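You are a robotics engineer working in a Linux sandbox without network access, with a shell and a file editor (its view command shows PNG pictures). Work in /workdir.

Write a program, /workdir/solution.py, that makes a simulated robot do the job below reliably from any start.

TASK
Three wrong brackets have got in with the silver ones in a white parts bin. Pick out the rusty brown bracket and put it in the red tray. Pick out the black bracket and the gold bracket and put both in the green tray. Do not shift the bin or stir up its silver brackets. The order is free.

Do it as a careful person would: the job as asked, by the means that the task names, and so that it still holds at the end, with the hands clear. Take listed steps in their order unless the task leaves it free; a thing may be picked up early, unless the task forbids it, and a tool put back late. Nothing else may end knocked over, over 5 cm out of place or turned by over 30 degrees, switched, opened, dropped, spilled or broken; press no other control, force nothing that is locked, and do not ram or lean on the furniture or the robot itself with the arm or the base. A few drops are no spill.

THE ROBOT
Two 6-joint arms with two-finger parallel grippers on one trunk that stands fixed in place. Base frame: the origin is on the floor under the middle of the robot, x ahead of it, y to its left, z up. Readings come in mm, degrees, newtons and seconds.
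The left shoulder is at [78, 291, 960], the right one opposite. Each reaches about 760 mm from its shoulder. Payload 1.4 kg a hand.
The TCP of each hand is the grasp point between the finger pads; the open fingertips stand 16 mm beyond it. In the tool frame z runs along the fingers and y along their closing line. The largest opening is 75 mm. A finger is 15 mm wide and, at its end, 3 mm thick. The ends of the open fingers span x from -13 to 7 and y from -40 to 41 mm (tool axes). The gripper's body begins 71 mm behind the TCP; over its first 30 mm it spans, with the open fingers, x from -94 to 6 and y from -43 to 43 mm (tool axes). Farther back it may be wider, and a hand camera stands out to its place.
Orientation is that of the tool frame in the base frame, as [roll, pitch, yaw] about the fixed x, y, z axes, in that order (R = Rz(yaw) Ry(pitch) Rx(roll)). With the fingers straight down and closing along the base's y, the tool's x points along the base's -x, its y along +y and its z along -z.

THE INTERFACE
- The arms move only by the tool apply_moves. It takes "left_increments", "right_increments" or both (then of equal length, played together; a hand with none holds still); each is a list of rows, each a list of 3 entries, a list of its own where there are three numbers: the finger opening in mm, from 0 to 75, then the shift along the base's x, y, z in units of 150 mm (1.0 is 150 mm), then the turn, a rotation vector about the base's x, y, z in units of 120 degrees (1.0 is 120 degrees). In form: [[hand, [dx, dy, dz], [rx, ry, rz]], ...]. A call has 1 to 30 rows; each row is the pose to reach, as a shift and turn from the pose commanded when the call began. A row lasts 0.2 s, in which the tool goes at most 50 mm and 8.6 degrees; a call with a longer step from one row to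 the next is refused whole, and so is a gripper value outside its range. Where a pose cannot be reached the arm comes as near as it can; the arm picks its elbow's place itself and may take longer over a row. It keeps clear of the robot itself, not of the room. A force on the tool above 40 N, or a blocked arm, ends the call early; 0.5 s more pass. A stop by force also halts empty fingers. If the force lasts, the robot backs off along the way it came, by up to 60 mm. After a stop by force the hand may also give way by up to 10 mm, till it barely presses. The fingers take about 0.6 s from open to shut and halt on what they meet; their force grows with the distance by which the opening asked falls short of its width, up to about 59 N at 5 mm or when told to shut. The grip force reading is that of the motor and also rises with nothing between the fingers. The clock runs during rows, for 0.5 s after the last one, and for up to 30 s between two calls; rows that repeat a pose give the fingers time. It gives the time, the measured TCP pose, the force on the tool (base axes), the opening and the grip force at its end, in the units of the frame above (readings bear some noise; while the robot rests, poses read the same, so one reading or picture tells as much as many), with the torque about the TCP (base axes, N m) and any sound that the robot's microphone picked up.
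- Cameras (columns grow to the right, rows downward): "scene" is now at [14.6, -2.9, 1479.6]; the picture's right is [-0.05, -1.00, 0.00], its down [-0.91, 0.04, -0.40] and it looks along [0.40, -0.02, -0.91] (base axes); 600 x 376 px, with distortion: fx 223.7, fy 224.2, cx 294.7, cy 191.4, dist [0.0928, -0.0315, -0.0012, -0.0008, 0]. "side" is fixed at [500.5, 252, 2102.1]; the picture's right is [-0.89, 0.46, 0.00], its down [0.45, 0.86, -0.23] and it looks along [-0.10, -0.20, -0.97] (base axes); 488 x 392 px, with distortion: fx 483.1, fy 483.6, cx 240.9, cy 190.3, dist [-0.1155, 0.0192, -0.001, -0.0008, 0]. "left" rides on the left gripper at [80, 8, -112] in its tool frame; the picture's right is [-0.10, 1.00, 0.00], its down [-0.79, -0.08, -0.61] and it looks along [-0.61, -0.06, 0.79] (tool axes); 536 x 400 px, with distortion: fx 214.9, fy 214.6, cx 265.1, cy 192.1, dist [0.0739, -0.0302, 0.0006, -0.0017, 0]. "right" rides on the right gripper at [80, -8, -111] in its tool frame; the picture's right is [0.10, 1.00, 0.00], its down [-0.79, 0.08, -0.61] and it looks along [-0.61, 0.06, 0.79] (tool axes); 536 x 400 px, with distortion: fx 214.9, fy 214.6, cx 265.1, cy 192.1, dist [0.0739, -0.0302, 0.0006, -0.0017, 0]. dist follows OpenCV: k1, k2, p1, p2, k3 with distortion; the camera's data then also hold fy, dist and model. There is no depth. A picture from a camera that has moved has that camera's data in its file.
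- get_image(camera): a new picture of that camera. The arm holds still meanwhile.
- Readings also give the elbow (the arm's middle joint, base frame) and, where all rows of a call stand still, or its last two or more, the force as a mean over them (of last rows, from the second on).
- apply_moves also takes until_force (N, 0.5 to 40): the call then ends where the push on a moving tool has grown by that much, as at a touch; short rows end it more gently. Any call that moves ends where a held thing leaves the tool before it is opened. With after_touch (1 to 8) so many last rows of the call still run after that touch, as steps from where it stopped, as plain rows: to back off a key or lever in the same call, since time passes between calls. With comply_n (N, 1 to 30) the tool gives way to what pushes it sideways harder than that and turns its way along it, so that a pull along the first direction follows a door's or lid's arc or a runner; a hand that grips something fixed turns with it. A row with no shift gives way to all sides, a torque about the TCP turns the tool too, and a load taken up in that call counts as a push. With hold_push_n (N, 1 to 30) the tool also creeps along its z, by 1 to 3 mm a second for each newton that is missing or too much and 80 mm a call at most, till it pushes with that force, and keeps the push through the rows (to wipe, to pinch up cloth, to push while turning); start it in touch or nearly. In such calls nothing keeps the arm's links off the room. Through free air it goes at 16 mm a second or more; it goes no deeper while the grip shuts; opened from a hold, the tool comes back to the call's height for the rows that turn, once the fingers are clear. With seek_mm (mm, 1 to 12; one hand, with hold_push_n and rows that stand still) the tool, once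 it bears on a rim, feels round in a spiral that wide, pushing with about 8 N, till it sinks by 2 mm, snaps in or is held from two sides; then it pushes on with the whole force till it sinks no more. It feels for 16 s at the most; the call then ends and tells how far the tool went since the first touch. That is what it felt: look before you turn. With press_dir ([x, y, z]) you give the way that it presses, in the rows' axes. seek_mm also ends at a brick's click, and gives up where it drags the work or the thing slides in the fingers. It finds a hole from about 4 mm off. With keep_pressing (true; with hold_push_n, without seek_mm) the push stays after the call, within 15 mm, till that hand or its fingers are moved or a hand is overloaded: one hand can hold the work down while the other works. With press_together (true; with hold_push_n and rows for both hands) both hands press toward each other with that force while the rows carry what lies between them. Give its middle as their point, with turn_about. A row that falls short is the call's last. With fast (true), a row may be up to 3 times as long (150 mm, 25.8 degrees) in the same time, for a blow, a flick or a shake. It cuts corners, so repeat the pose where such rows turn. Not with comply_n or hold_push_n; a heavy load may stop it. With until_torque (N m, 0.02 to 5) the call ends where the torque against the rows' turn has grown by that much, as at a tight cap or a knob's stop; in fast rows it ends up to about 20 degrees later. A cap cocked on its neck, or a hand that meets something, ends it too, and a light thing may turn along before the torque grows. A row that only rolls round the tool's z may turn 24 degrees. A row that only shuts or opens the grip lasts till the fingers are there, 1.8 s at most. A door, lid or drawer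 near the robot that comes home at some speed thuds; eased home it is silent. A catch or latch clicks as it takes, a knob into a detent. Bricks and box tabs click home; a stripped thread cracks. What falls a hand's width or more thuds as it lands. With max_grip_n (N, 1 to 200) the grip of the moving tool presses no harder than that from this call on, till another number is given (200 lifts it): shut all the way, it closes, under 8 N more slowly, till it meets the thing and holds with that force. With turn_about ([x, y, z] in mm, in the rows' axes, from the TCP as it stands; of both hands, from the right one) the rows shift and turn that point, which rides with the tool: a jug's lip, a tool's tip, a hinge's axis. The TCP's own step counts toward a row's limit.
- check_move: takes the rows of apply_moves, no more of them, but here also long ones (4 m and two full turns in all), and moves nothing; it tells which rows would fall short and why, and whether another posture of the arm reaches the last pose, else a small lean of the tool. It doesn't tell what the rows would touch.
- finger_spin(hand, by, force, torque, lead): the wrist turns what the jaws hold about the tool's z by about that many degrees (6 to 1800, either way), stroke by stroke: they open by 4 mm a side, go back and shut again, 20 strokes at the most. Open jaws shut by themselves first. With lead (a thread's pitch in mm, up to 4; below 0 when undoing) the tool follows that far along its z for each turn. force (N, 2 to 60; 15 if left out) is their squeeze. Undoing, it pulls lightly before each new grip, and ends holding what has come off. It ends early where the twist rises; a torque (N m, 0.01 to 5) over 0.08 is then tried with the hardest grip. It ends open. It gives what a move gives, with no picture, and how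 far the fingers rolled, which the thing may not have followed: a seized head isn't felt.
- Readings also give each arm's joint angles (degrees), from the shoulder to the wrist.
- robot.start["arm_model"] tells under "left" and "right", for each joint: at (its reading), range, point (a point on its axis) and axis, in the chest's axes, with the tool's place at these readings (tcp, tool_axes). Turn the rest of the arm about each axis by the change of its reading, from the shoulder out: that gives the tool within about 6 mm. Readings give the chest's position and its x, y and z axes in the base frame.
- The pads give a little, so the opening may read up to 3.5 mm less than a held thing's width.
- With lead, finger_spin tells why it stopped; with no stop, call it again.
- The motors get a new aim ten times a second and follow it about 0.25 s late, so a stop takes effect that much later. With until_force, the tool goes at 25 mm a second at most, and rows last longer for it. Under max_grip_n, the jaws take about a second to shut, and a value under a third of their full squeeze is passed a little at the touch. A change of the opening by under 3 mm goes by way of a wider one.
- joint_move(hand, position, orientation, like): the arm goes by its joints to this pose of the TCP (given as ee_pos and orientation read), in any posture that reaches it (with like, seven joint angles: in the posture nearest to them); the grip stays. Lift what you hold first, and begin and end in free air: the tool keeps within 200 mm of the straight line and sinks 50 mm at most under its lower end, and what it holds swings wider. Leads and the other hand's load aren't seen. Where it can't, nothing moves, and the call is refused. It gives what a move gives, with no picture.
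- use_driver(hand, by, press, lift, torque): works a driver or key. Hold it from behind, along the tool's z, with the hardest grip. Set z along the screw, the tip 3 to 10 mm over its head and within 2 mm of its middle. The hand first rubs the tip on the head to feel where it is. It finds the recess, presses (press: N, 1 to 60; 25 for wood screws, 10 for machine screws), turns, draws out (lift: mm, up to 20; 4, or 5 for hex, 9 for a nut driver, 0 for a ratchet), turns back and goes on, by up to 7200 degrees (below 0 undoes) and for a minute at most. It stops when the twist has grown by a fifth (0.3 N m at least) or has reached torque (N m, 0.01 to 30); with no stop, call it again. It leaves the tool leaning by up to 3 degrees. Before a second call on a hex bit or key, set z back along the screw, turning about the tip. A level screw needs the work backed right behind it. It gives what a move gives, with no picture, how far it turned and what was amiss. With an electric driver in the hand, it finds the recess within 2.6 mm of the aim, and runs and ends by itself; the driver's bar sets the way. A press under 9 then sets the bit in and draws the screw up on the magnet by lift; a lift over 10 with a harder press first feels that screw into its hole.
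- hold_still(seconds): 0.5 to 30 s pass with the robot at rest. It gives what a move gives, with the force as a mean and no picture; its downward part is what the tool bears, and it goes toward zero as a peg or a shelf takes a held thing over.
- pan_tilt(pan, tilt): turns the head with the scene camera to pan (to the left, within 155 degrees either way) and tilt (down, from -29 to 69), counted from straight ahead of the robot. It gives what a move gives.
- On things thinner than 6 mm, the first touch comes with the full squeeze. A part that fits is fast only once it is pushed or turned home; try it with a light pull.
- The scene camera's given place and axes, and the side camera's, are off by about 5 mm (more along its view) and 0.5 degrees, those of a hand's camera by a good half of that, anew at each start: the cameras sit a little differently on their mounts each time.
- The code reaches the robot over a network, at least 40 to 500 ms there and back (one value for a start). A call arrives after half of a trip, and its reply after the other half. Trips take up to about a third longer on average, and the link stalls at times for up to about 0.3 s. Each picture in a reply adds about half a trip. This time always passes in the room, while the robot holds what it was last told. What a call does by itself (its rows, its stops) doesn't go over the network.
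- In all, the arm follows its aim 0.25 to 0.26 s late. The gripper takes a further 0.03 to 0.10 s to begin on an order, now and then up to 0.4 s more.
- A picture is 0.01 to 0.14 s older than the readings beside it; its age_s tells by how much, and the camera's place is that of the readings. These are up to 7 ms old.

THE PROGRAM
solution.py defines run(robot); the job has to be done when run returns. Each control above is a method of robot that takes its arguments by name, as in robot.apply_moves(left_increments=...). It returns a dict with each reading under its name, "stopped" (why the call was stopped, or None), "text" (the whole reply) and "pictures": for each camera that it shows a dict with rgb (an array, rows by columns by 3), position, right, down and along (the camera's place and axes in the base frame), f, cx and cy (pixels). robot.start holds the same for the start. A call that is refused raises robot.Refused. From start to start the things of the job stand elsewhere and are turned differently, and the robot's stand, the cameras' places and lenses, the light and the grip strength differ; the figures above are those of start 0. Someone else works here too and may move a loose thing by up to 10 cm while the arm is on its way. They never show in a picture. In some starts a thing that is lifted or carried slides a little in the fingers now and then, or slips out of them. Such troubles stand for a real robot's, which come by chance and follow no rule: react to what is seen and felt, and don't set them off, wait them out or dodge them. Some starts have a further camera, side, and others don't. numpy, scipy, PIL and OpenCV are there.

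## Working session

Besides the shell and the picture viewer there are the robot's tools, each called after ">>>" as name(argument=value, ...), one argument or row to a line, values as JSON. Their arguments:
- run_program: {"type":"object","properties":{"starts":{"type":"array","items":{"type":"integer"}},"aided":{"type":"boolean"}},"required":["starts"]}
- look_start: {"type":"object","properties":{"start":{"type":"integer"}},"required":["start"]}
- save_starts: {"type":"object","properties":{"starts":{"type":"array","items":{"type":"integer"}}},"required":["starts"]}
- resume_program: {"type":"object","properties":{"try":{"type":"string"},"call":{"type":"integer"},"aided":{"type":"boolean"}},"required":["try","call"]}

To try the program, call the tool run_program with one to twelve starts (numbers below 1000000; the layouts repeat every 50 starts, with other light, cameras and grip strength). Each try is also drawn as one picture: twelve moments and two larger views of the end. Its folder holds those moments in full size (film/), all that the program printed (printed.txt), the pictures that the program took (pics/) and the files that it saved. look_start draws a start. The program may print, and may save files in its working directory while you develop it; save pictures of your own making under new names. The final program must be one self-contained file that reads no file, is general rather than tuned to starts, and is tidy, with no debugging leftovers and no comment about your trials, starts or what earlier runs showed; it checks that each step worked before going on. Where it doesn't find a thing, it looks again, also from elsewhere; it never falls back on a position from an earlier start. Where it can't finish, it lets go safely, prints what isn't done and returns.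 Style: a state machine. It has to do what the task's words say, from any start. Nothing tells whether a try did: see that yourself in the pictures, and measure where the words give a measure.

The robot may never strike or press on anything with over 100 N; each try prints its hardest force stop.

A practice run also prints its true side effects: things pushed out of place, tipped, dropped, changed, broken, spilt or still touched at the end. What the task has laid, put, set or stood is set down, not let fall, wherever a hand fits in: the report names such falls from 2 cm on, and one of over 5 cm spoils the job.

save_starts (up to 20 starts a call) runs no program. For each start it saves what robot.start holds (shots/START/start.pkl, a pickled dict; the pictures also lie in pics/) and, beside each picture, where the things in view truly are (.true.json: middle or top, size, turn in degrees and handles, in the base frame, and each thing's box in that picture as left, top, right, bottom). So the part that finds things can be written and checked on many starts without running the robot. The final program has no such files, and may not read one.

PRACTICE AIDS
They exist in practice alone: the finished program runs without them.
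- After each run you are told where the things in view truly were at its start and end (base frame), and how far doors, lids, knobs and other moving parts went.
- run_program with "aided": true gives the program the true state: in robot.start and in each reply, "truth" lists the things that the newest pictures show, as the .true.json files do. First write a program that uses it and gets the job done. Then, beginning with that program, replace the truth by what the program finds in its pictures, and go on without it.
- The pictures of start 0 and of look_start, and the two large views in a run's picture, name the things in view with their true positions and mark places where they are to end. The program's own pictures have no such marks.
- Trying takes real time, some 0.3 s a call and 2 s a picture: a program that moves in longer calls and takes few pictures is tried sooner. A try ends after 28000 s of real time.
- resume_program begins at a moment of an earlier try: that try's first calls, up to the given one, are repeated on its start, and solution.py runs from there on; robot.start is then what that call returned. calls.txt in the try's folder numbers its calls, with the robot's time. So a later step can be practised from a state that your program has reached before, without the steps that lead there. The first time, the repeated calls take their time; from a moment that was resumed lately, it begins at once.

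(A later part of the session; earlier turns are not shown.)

```bash
cd /workdir; cat src/d_arm.py src/e_find.py
```

```text
# ---------------------------------------------------------------------------------------- arms

EMPTY = 4.0     # shut fingers that read less than this hold nothing


class Slipped(Exception):
    """The held bracket has left the fingers."""


class Blocked(Exception):
    """A move has ended early, or far from its goal."""


class Arm:
    """One arm: its kinematics, the friction and offsets of its joints, and its camera."""

    LAG = np.array([0.18, 0.8, 0.5, 0.38, 0.4, 0.33])     # how far a joint first trails its command
    OFFSET = np.array([0.8, 0.8, 0.8, 3.0, 3.0, 3.0])     # how far its reading may be off
    MARGIN = np.array([[5, 5, 32, 4, 5, 4], [5, 5, 5, 12, 5, 4]])   # always kept from its two ends
    SPARE = np.array([5, 5, 6, 3, 5, 5])                            # and, beyond that, in plans

    def __init__(self, robot, side):
        start, model = robot.start, robot.start["arm_model"][side]
        self.robot, self.side = robot, side
        self.listed = [i for i, (low, high) in enumerate(model["range"]) if high > low]
        chest = pose(start["chest position"], Rotation.from_matrix(np.transpose(start["chest axes"])).as_matrix())
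        self.rest = np.array(model["at"])[self.listed]
        self.limits = np.array(model["range"])[self.listed].T + self.MARGIN * [[1], [-1]]
        self.points = carry(chest, np.array(model["point"])[self.listed])
        axes = np.array(model["axis"])[self.listed] @ chest[:3, :3].T
        self.axes = axes / length(axes)[:, None]
        self.tool = chest @ pose(model["tcp"], Rotation.from_matrix(np.transpose(model["tool_axes"])).as_matrix())
        self.offset, self.aligned = np.zeros(6), False
        self.lag = {1: self.LAG.copy(), -1: -self.LAG}
        self.read(start)
        self.command, self.opening = self.joints.copy(), min(self.width, 75.0)
        self.lens = View(start["pictures"][side], start["pictures"][side])
        self.dazzled = self.lens.blank.mean() > 0.15
        self.stated_mount = self.mount = inverse(self.forward(self.joints)[0]) @ self.lens.pose
        self.finger_views = []
        self.load = None        # pose of the held bracket in the tool frame
        self.calibrate(self.lens)

    # Kinematics

    def forward(self, joints):
        """Tool pose and Jacobian (per degree) for one set of joint angles or for several."""
        frame = np.broadcast_to(np.eye(4), joints.shape[:-1] + (4, 4))
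        origins, axes = [], []
        for i, (point, axis) in enumerate(zip(self.points, self.axes)):
            origins.append(frame[..., :3, :3] @ point + frame[..., :3, 3])
            axes.append(frame[..., :3, :3] @ axis)
            swing = twist((joints[..., i, None] - self.rest[i]) * np.r_[0, 0, 0, axis])
            frame = frame @ pose(point) @ swing @ pose(-point)
        frame, origins, axes = frame @ self.tool, np.stack(origins, -2), np.stack(axes, -2)
        columns = np.concatenate([np.radians(np.cross(axes, frame[..., None, :3, 3] - origins)), axes], -1)
        return frame, np.swapaxes(columns, -1, -2)

    def solve(self, targets, guess, limits=(-np.inf, np.inf)):
        """Joint angles that come nearest to tool poses, and by how much they miss them."""
        joints = np.clip(np.broadcast_to(guess, targets.shape[:-2] + (6,)), *limits)
        weights = np.array([1, 1, 1, 2, 2, 2.0])
        for _ in range(25):
            frames, jacobians = self.forward(joints)
            errors, jacobians = (difference(targets, frames) * weights)[..., None], jacobians * weights[:, None]
            steps, free = np.zeros(joints.shape), np.ones(joints.shape, bool)
            for _ in range(3):      # a joint that meets its limit stays there, and the others make up for it
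                usable, left = jacobians * free[..., None, :], errors - jacobians @ (steps * ~free)[..., None]
                across = np.swapaxes(usable, -1, -2)
                wanted = np.linalg.solve(across @ usable + 0.05 * np.eye(6), across @ left)[..., 0]
                wanted = np.where(free, wanted * 20 / np.maximum(np.abs(wanted).max(-1, keepdims=True), 20), steps)
                steps = np.clip(wanted, limits[0] - joints, limits[1] - joints)
                free &= steps == wanted
            joints = joints + steps
            if np.abs(steps).max() < 0.005:
                break
        return joints, length(errors[..., 0])

    def posture(self, targets, guess):
        """Joint readings at which the tool truly stands at these poses, or as near as it can."""
        return self.solve(targets, guess + self.offset, self.limits + self.offset)[0] - self.offset

    def reaches(self, targets):
        """Which poses the arm reaches with some way to spare in every joint."""
        return self.solve(targets, self.rest, self.limits + self.offset + self.SPARE * [[1], [-1]])[1] < 0.5

    def body_gap(self, points):
        """How far points stay from the plate under the arms and from this arm's shoulder."""
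        return np.minimum((np.abs(points) - PLATE).max(-1) - 10, length(points[..., :2] - self.points[0, :2]) - 65)

    def bearing(self, point):
        """Direction from the arm's base to a point."""
        return heading(point[:2] - self.points[0, :2])

    @property
    def pose(self):
        """Where the tool truly is, as far as the camera has told."""
        return self.forward(self.joints + self.offset)[0]

    def extent(self):
        """Points of the hand and of what it holds, in the tool frame."""
        if self.load is None:
            return hand_points(self.width)
        return np.concatenate([hand_points(self.width), carry(self.load, BRACKET.reshape(-1, 3))])

    def read(self, reply):
        self.readings = [reply[f"{self.side}_{name}"] for name in ("ee_pos", "orientation", "joint angles")]
        position, orientation, angles = self.readings
        axes = Rotation.from_euler("xyz", orientation, degrees=True).as_matrix()
        self.joints = self.solve(pose(position, axes), np.array(angles)[self.listed])[0]
        self.width = reply[f"{self.side}_grip_width"]

    # Motion

    def course(self, start, end, pace):
        """Joint angles along a gentle move to a tool pose, on which the tool swings round the arm's base."""
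        first, last, base = self.forward(start + self.offset)[0], self.posture(end, self.rest), self.points[0, :2]
        polar = np.array([[length(point[:2] - base), np.radians(self.bearing(point)), point[2]]
                          for point in (first[:3, 3], end[:3, 3])])
        step = difference(end, first)
        count = int(np.ceil(1.4 * max(length(step[:3]) / pace, length(step[3:]) / 6, 0.01)))
        shares = (1 - np.cos(np.pi * np.arange(1, count + 1)[:, None] / count)) / 2
        radius, bearing, z = (polar[0] + shares * (polar[1] - polar[0])).T
        guesses = start + shares * (last - start)
        tools = self.forward(guesses + self.offset)[0]
        tools[:, :3, 3] = np.c_[base[0] + radius * np.cos(bearing), base[1] + radius * np.sin(bearing), z]
        return self.posture(tools, guesses)

    def move(self, *targets, pace=30.0, learn=True):
        """Go through tool poses, at most pace mm a row, and lead each joint by what it trails."""
        path = [self.joints]
        for target in targets:
            path.extend(self.course(path[-1], target, pace))
        commands, way, turned = [], np.zeros(6), self.joints.copy()
        lead = self.command - self.joints
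        for before, after in zip(path, path[1:]):
            now = np.where(np.abs(after - before) > 0.02, np.sign(after - before), way)
            turned = np.where(now != way, before, turned)
            way = now
            lead = np.select([way > 0, way < 0], [self.lag[1], self.lag[-1]], lead)
            commands.append(after + lead)
        # The arm ignores steps under a millimetre; a last twitch of the wrist makes it take them up.
        way[5], turned[5] = 1, path[-1][5] - 0.5
        final = np.r_[commands[-1][:5], path[-1][5] + self.lag[1][5]]
        self.play(commands[:-1] + [final - (0, 0, 0, 0, 0, 1.3), final, final])
        if length(difference(*self.forward(np.array([self.joints, path[-1]]))[0])[:3]) > 18:
            self.settle()
            raise Blocked
        if learn:
            for sign, lag in self.lag.items():
                trail = sign * np.clip(sign * (self.command - self.joints), -0.3 * self.LAG, 2.5 * self.LAG)
                shown = (way == sign) & (sign * (self.joints - turned) > 0.1)
                lag[shown] += 0.4 * (trail - lag)[shown]

    def play(self, commands):
        """Send joint commands as rows of apply_moves."""
        rows = [self.command]
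        for command in commands:
            step = difference(*self.forward(np.array([command, rows[-1]]))[0])
            count = int(max(length(step[:3]) / 44, length(step[3:]) / 7.6)) + 1
            rows.extend(np.linspace(rows[-1], command, count + 1)[1:])
        for first in range(1, len(rows), 30):
            batch = np.array(rows[first:first + 30])
            steps = difference(self.forward(batch)[0], self.forward(self.command)[0])
            increments = [[self.opening, (step[:3] / 150).tolist(), (step[3:] / 120).tolist()] for step in steps]
            reply = self.robot.apply_moves(**{f"{self.side}_increments": increments})
            self.read(reply)
            short = reply["stopped"] or any("out of reach" in key for key in reply)
            self.command = self.joints.copy() if short else batch[-1]
            if self.load is not None and self.width < EMPTY:
                raise Slipped
            if short:
                raise Blocked

    def settle(self):
        """Command the pose that the arm has come to, as rows count from the commanded pose."""
        (position, orientation, angles), joints = self.readings, self.joints
        with contextlib.suppress(self.robot.Refused):
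            self.read(self.robot.joint_move(hand=self.side, position=position, orientation=orientation, like=angles))
            self.command = joints

    def set_opening(self, opening):
        if opening != self.opening:
            self.opening = float(opening)
            self.play([self.command] * 4)

    # Camera

    def calibrate(self, view):
        """Find from the fingers' edges how the camera truly sits on the hand."""
        width = self.width
        self.finger_views.append((view, view.grey, lambda eye: finger_outline(width)))
        step, quality = fit_outlines(self.finger_views[-3:], lambda x: inverse(stepped(self.stated_mount, x)),
                                     np.array([10, 10, 10, 1, 1, 1]), (14, 8, 4, 2.5), 30)
        if quality > 0.5:
            self.mount = stepped(self.stated_mount, step)

    def dress(self, view):
        """Give a view this camera's true pose, and mark what the hand and its load cover."""
        view.pose, view.covered = self.pose @ self.mount, np.zeros_like(view.covered)
        to_camera = inverse(self.mount)
        levels = (FINGER_TIP, 0, -14, -30, -45)
        for side, span in itertools.product((-1, 1), zip(levels, levels[1:])):
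            view.cover(carry(to_camera, np.concatenate([finger_section(self.width, side, z) for z in span])))
        view.covered[int(view.pixels(carry(to_camera, [[FINGER_FRONT, 0, -36]]))[0, 1]):] = 1
        if self.load is not None:
            view.cover(carry(to_camera @ self.load, grid((-22, 22), (-10, 10), (-9, 9))))
        return view

    def look(self):
        return self.dress(take_view(self.robot, self.side))

    def align(self, seen, height):
        """Correct the joint offsets so that a thing seen at this pose stands level at its height."""
        relative = inverse(self.pose) @ seen
        freedom = self.OFFSET / (4 if self.aligned else 1)

        def errors(change):
            thing = self.forward(self.joints + self.offset + change)[0] @ relative
            return np.r_[np.degrees(thing[:2, 2]) / 0.1, (thing[2, 3] - height) / 0.2, change / freedom]

        self.offset = self.offset + least_squares(errors, np.zeros(6)).x
        self.aligned = True
        return self.pose @ relative


# ------------------------------------------------------------------- finding the bin and trays

WORK_RADIUS = 800.0     # nothing farther from the robot belongs to the job


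def rim_level(name):
    return TABLE_Z + SHAPES[name].height


def spot_bins(view, centre, radius):
    """Rough poses of bright square rims with a darker inside near a point, the clearest first."""
    step, inward, half = 2.5, 3, round(np.mean(BIN.outer + BIN.inner) / 2.5)
    span = np.arange(-radius - 70, radius + 70, step)
    plane = np.stack([*np.meshgrid(span, span, indexing="ij"), np.zeros((len(span),) * 2)], -1)
    brightness, found = np.log(view.grey + 15), []
    for yaw in range(0, 90, 6):
        frame = pose((*centre[:2], rim_level("bin"))) @ turn("z", yaw)
        pixels = view.project(plane, frame)
        image, seen = cv2.GaussianBlur(sample(brightness, pixels), (0, 0), 0.8), view.sees(pixels)
        sides = []
        for axis, sign in itertools.product((0, 1), (-1, 1)):
            drop = np.clip(image - np.roll(image, sign * inward, axis), -0.15, 0.25)
            drop *= seen & np.roll(seen, sign * inward, axis)
            sides.append(np.roll(cv2.blur(drop, (41, 1) if axis == 0 else (1, 41)), -sign * half, axis))
        score = np.mean(sides, 0) + np.min(sides, 0) / 2
        score *= (length(plane) < radius) & (length(carry(frame, plane)[..., :2]) < WORK_RADIUS)
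        best = np.unravel_index(score.argmax(), score.shape)
        found.append((score[best], frame @ pose(plane[best])))
    distinct = []
    for score, frame in sorted(found, key=lambda item: -item[0]):
        if score > 0.1 and all(length(frame[:2, 3] - other[:2, 3]) > 25 for other in distinct):
            distinct.append(frame)
    return distinct[:3]


def spot_trays(view, name):
    """Rough poses of patches with the colour and about the size of a tray, the likeliest first."""
    red, green, blue = np.moveaxis(view.rgb, -1, 0)
    if name == "red":
        strong = (red - np.maximum(green, blue) > 0.35 * red + 4) & (green - blue < 0.25 * (red - blue))
    else:
        strong = green - np.maximum(red, blue) > 0.16 * green + 4
    strong = cv2.morphologyEx((strong & (view.covered == 0)).astype(np.uint8), cv2.MORPH_OPEN, np.ones((2, 2)))
    found = []
    for contour in cv2.findContours(strong, cv2.RETR_EXTERNAL, cv2.CHAIN_APPROX_NONE)[0]:
        patch = view.on_plane(cv2.convexHull(contour), TABLE_Z + TRAY.height / 2)[:, :2].astype(np.float32)
        middle, sides, yaw = cv2.minAreaRect(patch)
        misfit = abs(np.log(max(cv2.contourArea(patch), 1) / (4.8 * np.prod(TRAY.outer))))
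        if len(contour) >= 24 and misfit < 1 and length(middle) < WORK_RADIUS:
            found.append((misfit, pose((*middle, rim_level(name))) @ turn("z", yaw + 90 * (sides[0] < sides[1]))))
    return [frame for _, frame in sorted(found, key=lambda item: item[0])]


def fit_container(view, name, guess, tilt, wide):
    """Pose of the bin or a tray from its edges near a level guess, and the quality of that fit."""
    image, outline = (view.grey, bin_outline) if name == "bin" else (-view.rgb.min(2), tray_outline)
    start, spread = inverse(view.pose) @ guess, np.array([40, 40, 4 * tilt, tilt, tilt, 30])
    trials = np.zeros((1, 6))
    if wide:
        shifts = np.arange(-8, 9) * length(start[:3, 3]) / 60
        trials = grid(shifts, shifts, (-12, 0, 12) if tilt > 1 else (0,), (0,), (0,), range(-9, 10, 3))
        points, directions, steps = outline(inverse(start)[:3, 3])
        merits = sweep_outline(view, image, start, (points[::2], directions[::2], steps[::2]), trials, 25)
        trials = trials[np.argsort(-merits)[:5]]
    fits = [fit_outlines([(view, image, outline)], lambda x: start @ twist(x), spread, (6, 4, 3, 2), 20, trial)
            for trial in trials]
    return max(((guess @ twist(step), quality - 0.02 * np.sum((step / spread)[2:5] ** 2)) for step, quality in fits),
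               key=lambda fit: fit[1])


def measure_container(view, name, guess, tilt, known):
    """Exact pose of the bin or a tray in a hand camera's view, or None.

    The guess is tried first; tilt tells by how many degrees the view's pose may be off. If the
    container is known to have stood so, a pose across that one has to fit clearly better, and
    edges that are washed out aren't missed.
    """
    def starts():
        yield guess, False
        yield guess, True
        yield guess @ turn("z", 90), True
        for frame in spot_bins(view, guess[:3, 3], 130) if name == "bin" else spot_trays(view, name):
            yield frame, True
            yield frame @ turn("z", 90), True

    view.covered |= view.blank & known
    best, quality = None, 0.55
    for start, wide in starts():
        frame, merit = fit_container(view, name, start, tilt, wide)
        merit -= 0.18 * known * abs(frame[:3, 1] @ guess[:3, 0])
        if merit > quality:
            best, quality = frame @ turn("z", 0 if frame[:3, 0] @ guess[:3, 0] > 0 else 180), merit
        if known and quality > 0.75:
            break
    return best
```

```bash
cd /workdir; cat src/f_bracket.py src/g_plan.py; cat dev/sum.py
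```

```text
# ------------------------------------------------------------------------ finding the brackets

# A Z bracket about its middle: foot, web and raised tab, with x along it and y across it.
BRACKET = np.array([grid((-17, 0.75), (-7, 7), (-4.5, -3)), grid((-0.75, 0.75), (-7, 7), (-4.5, 4.5)),
                    grid((-0.75, 16.3), (-7, 7), (3, 4.5))])
BRACKET_POINTS = np.concatenate([grid((-17, -11, -5, 0), (-7, 0, 7), (-4.5,)),
                                 grid((0, 5, 11, 17), (-7, 0, 7), (4.5,))])
# The ways it can lie, and how readily each is believed: flat, tipped, and on either side.
LIES = ((np.eye(4), 1.0), (turn("y", 25), 0.94), (turn("x", 90), 0.85), (turn("x", -90), 0.85))
# A closer fit is needed where other things have the same colour.
NEEDED_FIT = {("bin", "black"): 0.33, ("green", "black"): 0.38, ("red", "rusty"): 0.4,
              ("table", "black"): 0.5, ("table", "gold"): 0.4}
CELL = 0.75     # size of a cell in a map of the ground


def lowest(frames, points):
    return carry(frames, points)[..., 2].min(-1)


def disc(size):
    return cv2.getStructuringElement(cv2.MORPH_ELLIPSE, (size, size))


class Ground:
    """A view's map of the floor of a container, or of the table round a point, as if from above."""

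    def __init__(self, view, name, patch, places, radius=95):
        self.name, shape, frame = name, SHAPES.get(name), places.get(name, patch)
        self.level, self.origin, radius = (-shape.depth, np.eye(4), 50) if shape else (0.0, patch, radius)
        self.eye = carry(inverse(frame), [view.eye])[0]
        span = np.arange(-radius - 32, radius + 32, CELL)
        self.cells = np.stack([*np.meshgrid(span, span), np.full((len(span),) * 2, self.level + 4)], -1)
        pixels = view.project(self.cells, frame)
        self.seen, self.floor = view.sees(pixels), length(self.cells[..., :2]) < radius
        if shape:
            self.seen &= shape.shows(self.cells, self.eye, margin=1)
            self.floor = (np.abs(self.cells[..., :2]) < shape.floor).all(-1)
        else:
            for other, place in places.items():
                self.seen &= ~SHAPES[other].hides(carry(inverse(place) @ frame, self.cells),
                                                  carry(inverse(place), [view.eye])[0])
        red, green, blue = np.moveaxis(np.log(np.maximum(sample(view.rgb, pixels), 0) + 6), -1, 0)
        self.tints = np.stack([red - green, blue - green, (red + green + blue) / 3])
        self.glare = np.clip((np.exp(red) - 230) / 25, 0, 1)

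    def evidence(self, colour):
        """How much each cell looks like a bracket of this colour, from -1 to 1; 0 if it is hidden."""
        red, blue, _ = self.tints
        if self.name == "table":        # it is grey, and so bright that it pales the colours on it
            red, blue, _ = 1.6 * self.contrasts()
        if colour == "rusty":
            likeness = np.min([(red - 0.28) / 0.1, (-blue - 0.22) / 0.12, (2.2 * red + blue) / 0.2], 0)
        elif colour == "gold":
            yellow = self.glare * (0.25 if self.name == "table" else 0.45) - blue      # glare turns it white
            likeness = np.min([(yellow - 0.45) / 0.15, (yellow + red - 0.33) / 0.1, (yellow - 2.2 * red) / 0.2], 0)
        else:
            likeness = self.blackness()
        # Closing its holes helps, except where a silver bracket could then pass for it.
        if self.name != "bin" and (self.name, colour) != ("table", "black"):
            likeness = cv2.morphologyEx(likeness, cv2.MORPH_CLOSE, disc(11))
        return (np.clip(likeness, -1, 1) * self.seen).astype(np.float32)

    def contrasts(self):
        """How much redder, bluer and lighter than the floor each cell is."""
        return self.tints - np.median(self.tints[:, self.seen & self.floor], 1)[:, None, None]

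    def blackness(self):
        (red, blue, light), (redder, bluer, lighter) = self.tints, self.contrasts()
        grey = np.minimum((0.3 - np.abs(red)) / 0.08, (blue + 0.45) / 0.1)
        if self.name == "bin":      # its floor is dark too, but greenish
            purpler = np.clip(cv2.GaussianBlur(redder + bluer, (0, 0), 1.5), -0.1, 0.1)
            return np.minimum(grey, (6 * purpler - lighter - 0.65) / 0.3)
        # Shadows are as dark, but not as narrow.
        narrow = (cv2.morphologyEx(np.where(self.seen, light, 0), cv2.MORPH_BLACKHAT, disc(37)) - 0.55) / 0.25
        dark = np.minimum(narrow, (-lighter - 0.6) / 0.3)
        if self.name == "table":        # its edge and its grooves are as dark and narrow, but long
            likeness = np.min([grey, dark, (0.3 - blue) / 0.08], 0)
            _, patches, boxes, _ = cv2.connectedComponentsWithStats(np.uint8((likeness > 0) & self.seen))
            return np.where(length(boxes[:, 2:4])[patches] * CELL < 75, likeness, np.minimum(likeness, 0))
        # In a tray it is greyer than the floor, unless it stands on edge and mirrors that.
        greyer = np.minimum(redder * (1 if self.name == "green" else -1), 0.3)
        mirroring = np.min([dark, (0.15 - red) / 0.08, (blue - red + 0.2) / 0.1, np.where(self.floor, 1, -1)], 0)
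        return np.maximum(np.minimum(grey, 12 * greyer - 4 * np.maximum(lighter, -0.5) - 2.8), mirroring)

    def silhouette(self, bracket, cell, half):
        """The cells that a bracket at this pose hides, in a square round one cell."""
        points = carry(bracket, BRACKET.reshape(-1, 3)) - self.eye
        middle = self.cells[cell] - self.eye
        corners = (points[:, :2] * middle[2] / points[:, 2:] - middle[:2]) / CELL + half
        mask = np.zeros((2 * (2 * half + 1),) * 2, np.uint8)
        for box in np.round((2 * corners + 0.5) * 16).astype(np.int32).reshape(3, 8, 2):
            cv2.fillConvexPoly(mask, cv2.convexHull(box), 1, shift=4)
        return cv2.resize(mask.astype(np.float32), (2 * half + 1,) * 2, interpolation=cv2.INTER_AREA)

    def matches(self, colour):
        """The patches most like a bracket of this colour: their weight, how well they fit, and the pose."""
        half, slack = 29, 12
        evidence = self.evidence(colour)
        promise = cv2.GaussianBlur(evidence, (0, 0), 5) - cv2.GaussianBlur(np.maximum(evidence, 0), (0, 0), 25)
        promise[~(self.floor & self.seen)] = -2

        def match(cell, lie, yaw):
            bracket = turn("z", yaw) @ lie[0]
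            bracket = pose((*self.cells[cell][:2], self.level - lowest(bracket, BRACKET_POINTS))) @ bracket
            mask = self.silhouette(bracket, cell, half)
            window = evidence[tuple(slice(i - half - slack, i + half + slack + 1) for i in cell)]
            _, total, _, (column, row) = cv2.minMaxLoc(cv2.matchTemplate(window, mask, cv2.TM_CCORR))
            inside = np.maximum(window[row:row + len(mask), column:column + len(mask)], 0)
            border = cv2.dilate(mask, np.ones((13, 13))) - cv2.dilate(mask, np.ones((5, 5)))
            fit = total / mask.sum() - (inside * border).sum() / border.sum()
            fit *= self.floor[cell[0] + row - slack, cell[1] + column - slack]
            shift = pose(((column - slack) * CELL, (row - slack) * CELL, 0))
            return total * lie[1], fit * lie[1], self.origin @ shift @ bracket

        for _ in range(3):
            cell = np.unravel_index(promise.argmax(), promise.shape)
            if promise[cell] < -0.6:
                return
            promise[length(self.cells - self.cells[cell]) < 16] = -2
            rough = sorted(itertools.product(LIES, range(0, 360, 12)), key=lambda guess: -match(cell, *guess)[0])
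            fine = [match(cell, lie, yaw + step) for lie, yaw in rough[:4] for step in range(-6, 7, 2)]
            yield max(fine, key=lambda found: found[0])

    def find(self, colour, strictness=1.0):
        """The pose of the bracket of a colour, or None; in a container, it is given in the container's frame."""
        if np.count_nonzero(self.seen & self.floor) < 500:
            return None
        needed = strictness * NEEDED_FIT.get((self.name, colour), 0.25)
        found = [match for match in self.matches(colour) if match[1] > needed]
        return max(found, key=lambda match: match[0])[2] if found else None


def perch(*sightings):
    """The pose of a bracket that lies on others, from two eyes and where each put it on the floor; or None."""
    heights = np.arange(22)[:, None]
    first, second = (seen[:3, 3] + (eye - seen[:3, 3]) * heights / (eye[2] - seen[2, 3]) for eye, seen in sightings)
    misses = length(first - second)
    return pose(second[misses.argmin()], sightings[0][1][:3, :3]) if misses.min() < 4 else None

# ------------------------------------------------------------------------------------ planning

CLEAR_Z = TABLE_Z + BIN.height + 24     # hands travel and look from above this level


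def clearances(arm, tools, points, places):
    """How near the points of each tool pose come to a wall of the bin or a tray, or to the robot."""
    gaps = [SHAPES[name].wall_gap(carry(inverse(frame) @ tools, points)) for name, frame in places.items()]
    return np.min(gaps + [arm.body_gap(carry(tools, points))], (0, 2))


def nearest(tools, points, others):
    """How near the points of each tool pose come to some other points."""
    return length(carry(tools, points)[..., None, :] - others).min((-2, -1), initial=np.inf)


def plan_look(arm, name, frame, distances, earlier, places):
    """A tool pose from which the hand camera best shows a container or a patch of table, or None.

    Earlier camera places are shunned, so that a second look is a different one.
    """
    shape, middle, bearing = SHAPES.get(name), frame[:3, 3], arm.bearing(frame[:3, 3])
    tools = []
    for lean, spin in grid(range(-10, 41, 10), range(-75, 76, 15)):
        camera = turn("z", bearing) @ turn("y", -lean) @ turn("z", spin) @ DOWN @ arm.mount
        for distance, above in grid(distances, np.radians((12, 19, 26))):
            aside = pose((0, distance * np.sin(above), -distance * np.cos(above)))
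            tools.append(pose(middle, camera[:3, :3]) @ aside @ inverse(arm.mount))
    tools = np.array(tools)
    tools = tools[(lowest(tools, arm.extent()) > CLEAR_Z) & (clearances(arm, tools, arm.extent(), {}) > 12)]
    tools = tools[arm.reaches(tools)] if len(tools) else tools
    if not len(tools):
        return None
    cameras, lens = tools @ arm.mount, arm.dress(arm.lens)
    eyes = cameras[:, None, :3, 3]
    patch = grid(np.linspace(-1, 1, 7), np.linspace(-1, 1, 7), (1,))
    floor = carry(frame, patch * ((*shape.floor, 4 - shape.depth) if shape else (35, 35, 4)))
    edges = carry(frame, around(rectangle(shape.outer if shape else (70, 70), 0), 12)[0])

    def shown(points):
        crossing = points + (eyes - points) * ((PLATE[2] - points[:, 2]) / (eyes[..., 2] - points[:, 2]))[..., None]
        pixels = lens.pixels(carry(inverse(cameras), points))
        return lens.sees(pixels) & (np.abs(crossing[..., :2]) > PLATE[:2] + 10).any(-1)

    visible = shown(floor)
    for other, place in places.items():
        local = carry(inverse(place), floor), carry(inverse(place), eyes)
        visible &= shape.shows(*local) if other == name else ~SHAPES[other].hides(*local)
    pixels, rays = lens.pixels(carry(inverse(cameras), edges)), eyes[:, 0] - middle
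    framed = ((pixels > 35) & (pixels < lens.size - 35)).all(-1)
    swing = (np.degrees(np.arctan2(tools[:, 1, 1], tools[:, 0, 1])) - 90 - bearing + 180) % 360 - 180
    merit = visible.mean(1) + 2 * framed.mean(1) + 0.5 * shown(edges).mean(1)
    merit += 0.3 * rays[:, 2] / length(rays) - length(rays) / 1000 - np.abs(swing) / 700
    for eye in earlier:
        merit -= 0.5 * np.clip(1 - length(eyes[:, 0] - eye) / 90, 0, 1)
    return tools[merit.argmax()]


@dataclass
class Grip:
    """How to take a bracket: the tool's pose in its frame, and the fingers' opening."""
    relative: np.ndarray
    opening: float


def plan_grip(arm, bracket, places, others, openings, least_gap):
    """The best grip across a bracket's web that the arm reaches and that clears walls and others, or None."""
    bottom, direction = lowest(bracket, BRACKET_POINTS), heading(bracket[:3, 0])
    bottom += 1.8 if bottom > TABLE_Z + 1 else 0        # the fingertips may touch the table, but no container
    tip = np.array([(FINGER_FRONT + FINGER_BACK[1][-1]) / 2, 0, FINGER_TIP])
    grips, tools, merits = [], [], []
    for opening in openings:
        fingers = finger_points(opening)
        between = tip + grid((0,), np.linspace(-opening / 2, opening / 2, 13), (0,))
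        for way, tilt, roll in grid((1, -1), range(-10, 46, 5), (0, -8, 8, -16, 16)):
            axes = turn("z", direction + 180 * (way < 0)) @ turn("x", roll) @ turn("y", -tilt) @ DOWN
            for along in (2, -1, 5):
                spot = carry(bracket, [[way * along, 0, 0]])[0] - axes[:3, :3] @ tip
                tool = pose((*spot[:2], bottom - lowest(axes, fingers)), axes[:3, :3])
                gap = clearances(arm, tool[None], np.concatenate([fingers, between, HAND_BODY]), places)[0]
                gap = min(gap, nearest(tool, fingers[fingers[:, 2] > 2], others) - 1)
                if gap >= least_gap:
                    too_high = max(carry(tool, tip + grid((0,), (-7, 7), (0,)))[:, 2].max() - bracket[2, 3] - 1, 0)
                    cost = abs(tilt - 20) / 10 + abs(roll) / 2.5 + abs(along - 2) / 3 + (openings[0] - opening) / 4
                    grips.append(Grip(inverse(bracket) @ tool, opening))
                    tools.append(tool)
                    merits.append(2 * (min(gap, 3) - too_high) - cost)
    best = best_reached(arm, np.array(tools), np.array(merits))
    return None if best is None else grips[best]


def plan_release(arm, grip, bracket, name, places, others, spots):
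    """Tool pose, in the tray's frame, that sets the held bracket down at one of these spots, or None.

    The bracket's pose is the one it was picked up in: it is set down as nearly so as the arm can.
    It is taken to be longer than it is, as it may have slid in the fingers.
    """
    tray, load = places[name], inverse(grip.relative)
    held = pose(axes=(bracket @ grip.relative)[:3, :3])
    held = turn("z", 90 - heading(held[:3, 1])) @ held
    points = np.concatenate([hand_points(grip.opening), carry(load, BRACKET_POINTS)])
    tools, costs = [], []
    for spot in carry(tray, grid(spots, (0,), (-TRAY.depth,))):
        for yaw, lean in grid(range(-75, 76, 15), range(-20, 31, 5)):
            tool = turn("z", arm.bearing(spot) + yaw) @ turn("y", -lean) @ held
            position = spot - (tool @ load)[:3, 3]
            tools.append(pose((*position[:2], spot[2] + 3 - lowest(tool, points)), tool[:3, :3]))
            costs.append(abs(yaw) / 30 + abs(lean) / 3)
    tools = np.array(tools)
    gaps = clearances(arm, tools, np.concatenate([points, carry(load, BRACKET_POINTS * (1.3, 1, 1))]), places)
    merits = np.minimum(gaps, 9) + np.minimum(nearest(tools, points[points[:, 2] > -5], others), 7) - costs
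    best = best_reached(arm, tools, np.where(gaps > 2, merits, -np.inf))
    return None if best is None else inverse(tray) @ tools[best]


def best_reached(arm, tools, merits):
    """Index of the best tool pose that the arm can come down to, or None."""
    order = np.argsort(-merits)[:np.count_nonzero(merits > -np.inf)]
    for first in range(0, len(order), 60):
        batch = order[first:first + 60]
        reached = arm.reaches(tools[batch]) & arm.reaches(raised(tools[batch], 35))
        if reached.any():
            return batch[reached.argmax()]
    return None

import sys,glob,re
import numpy as np
for run in sys.argv[1:]:
  for d in sorted(glob.glob(f'/workdir/runs/{int(run):03d}_start*'),key=lambda p:int(p.split('start')[1])):
    T=open(d+'/trace.txt').read()
    q={n:[float(x) for x in re.findall(rf'\d+ {n} q=([\d.]+)',T)] for n in ('bin','red','green')}
    fits={}
    for c,g,l in re.findall(r'(\w+) in (\w+): (\[.*\])',T):
        l=eval(l); ok=[m for m in l if m[1]>.25]
        fits.setdefault(c[0]+g[0].upper(),[]).append(max(ok)[1] if ok else max([m[1] for m in l]+[0]))
    mv=[float(np.hypot(float(a),float(b))) for a,b in re.findall(r'moved \[\s*(-?[\d.]+)\s+(-?[\d.]+)',T)]
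    print(d.split('/')[-1],'q',{k[0]:min(v) for k,v in q.items() if v},'fit',' '.join(f'{k}{min(v):.2f}' for k,v in fits.items()),'w',re.findall(r'(?:deliver|set_down) \w+ \w+ w=([\d.]+)',T),'maxmove',round(max(mv)),'NM',T.count('NOT MEAS'),'steerF',len(re.findall(r'steer \w+ [\d.]+ False',T)),'!!',T.count('!!'),'snd',T.count('sound'))
```

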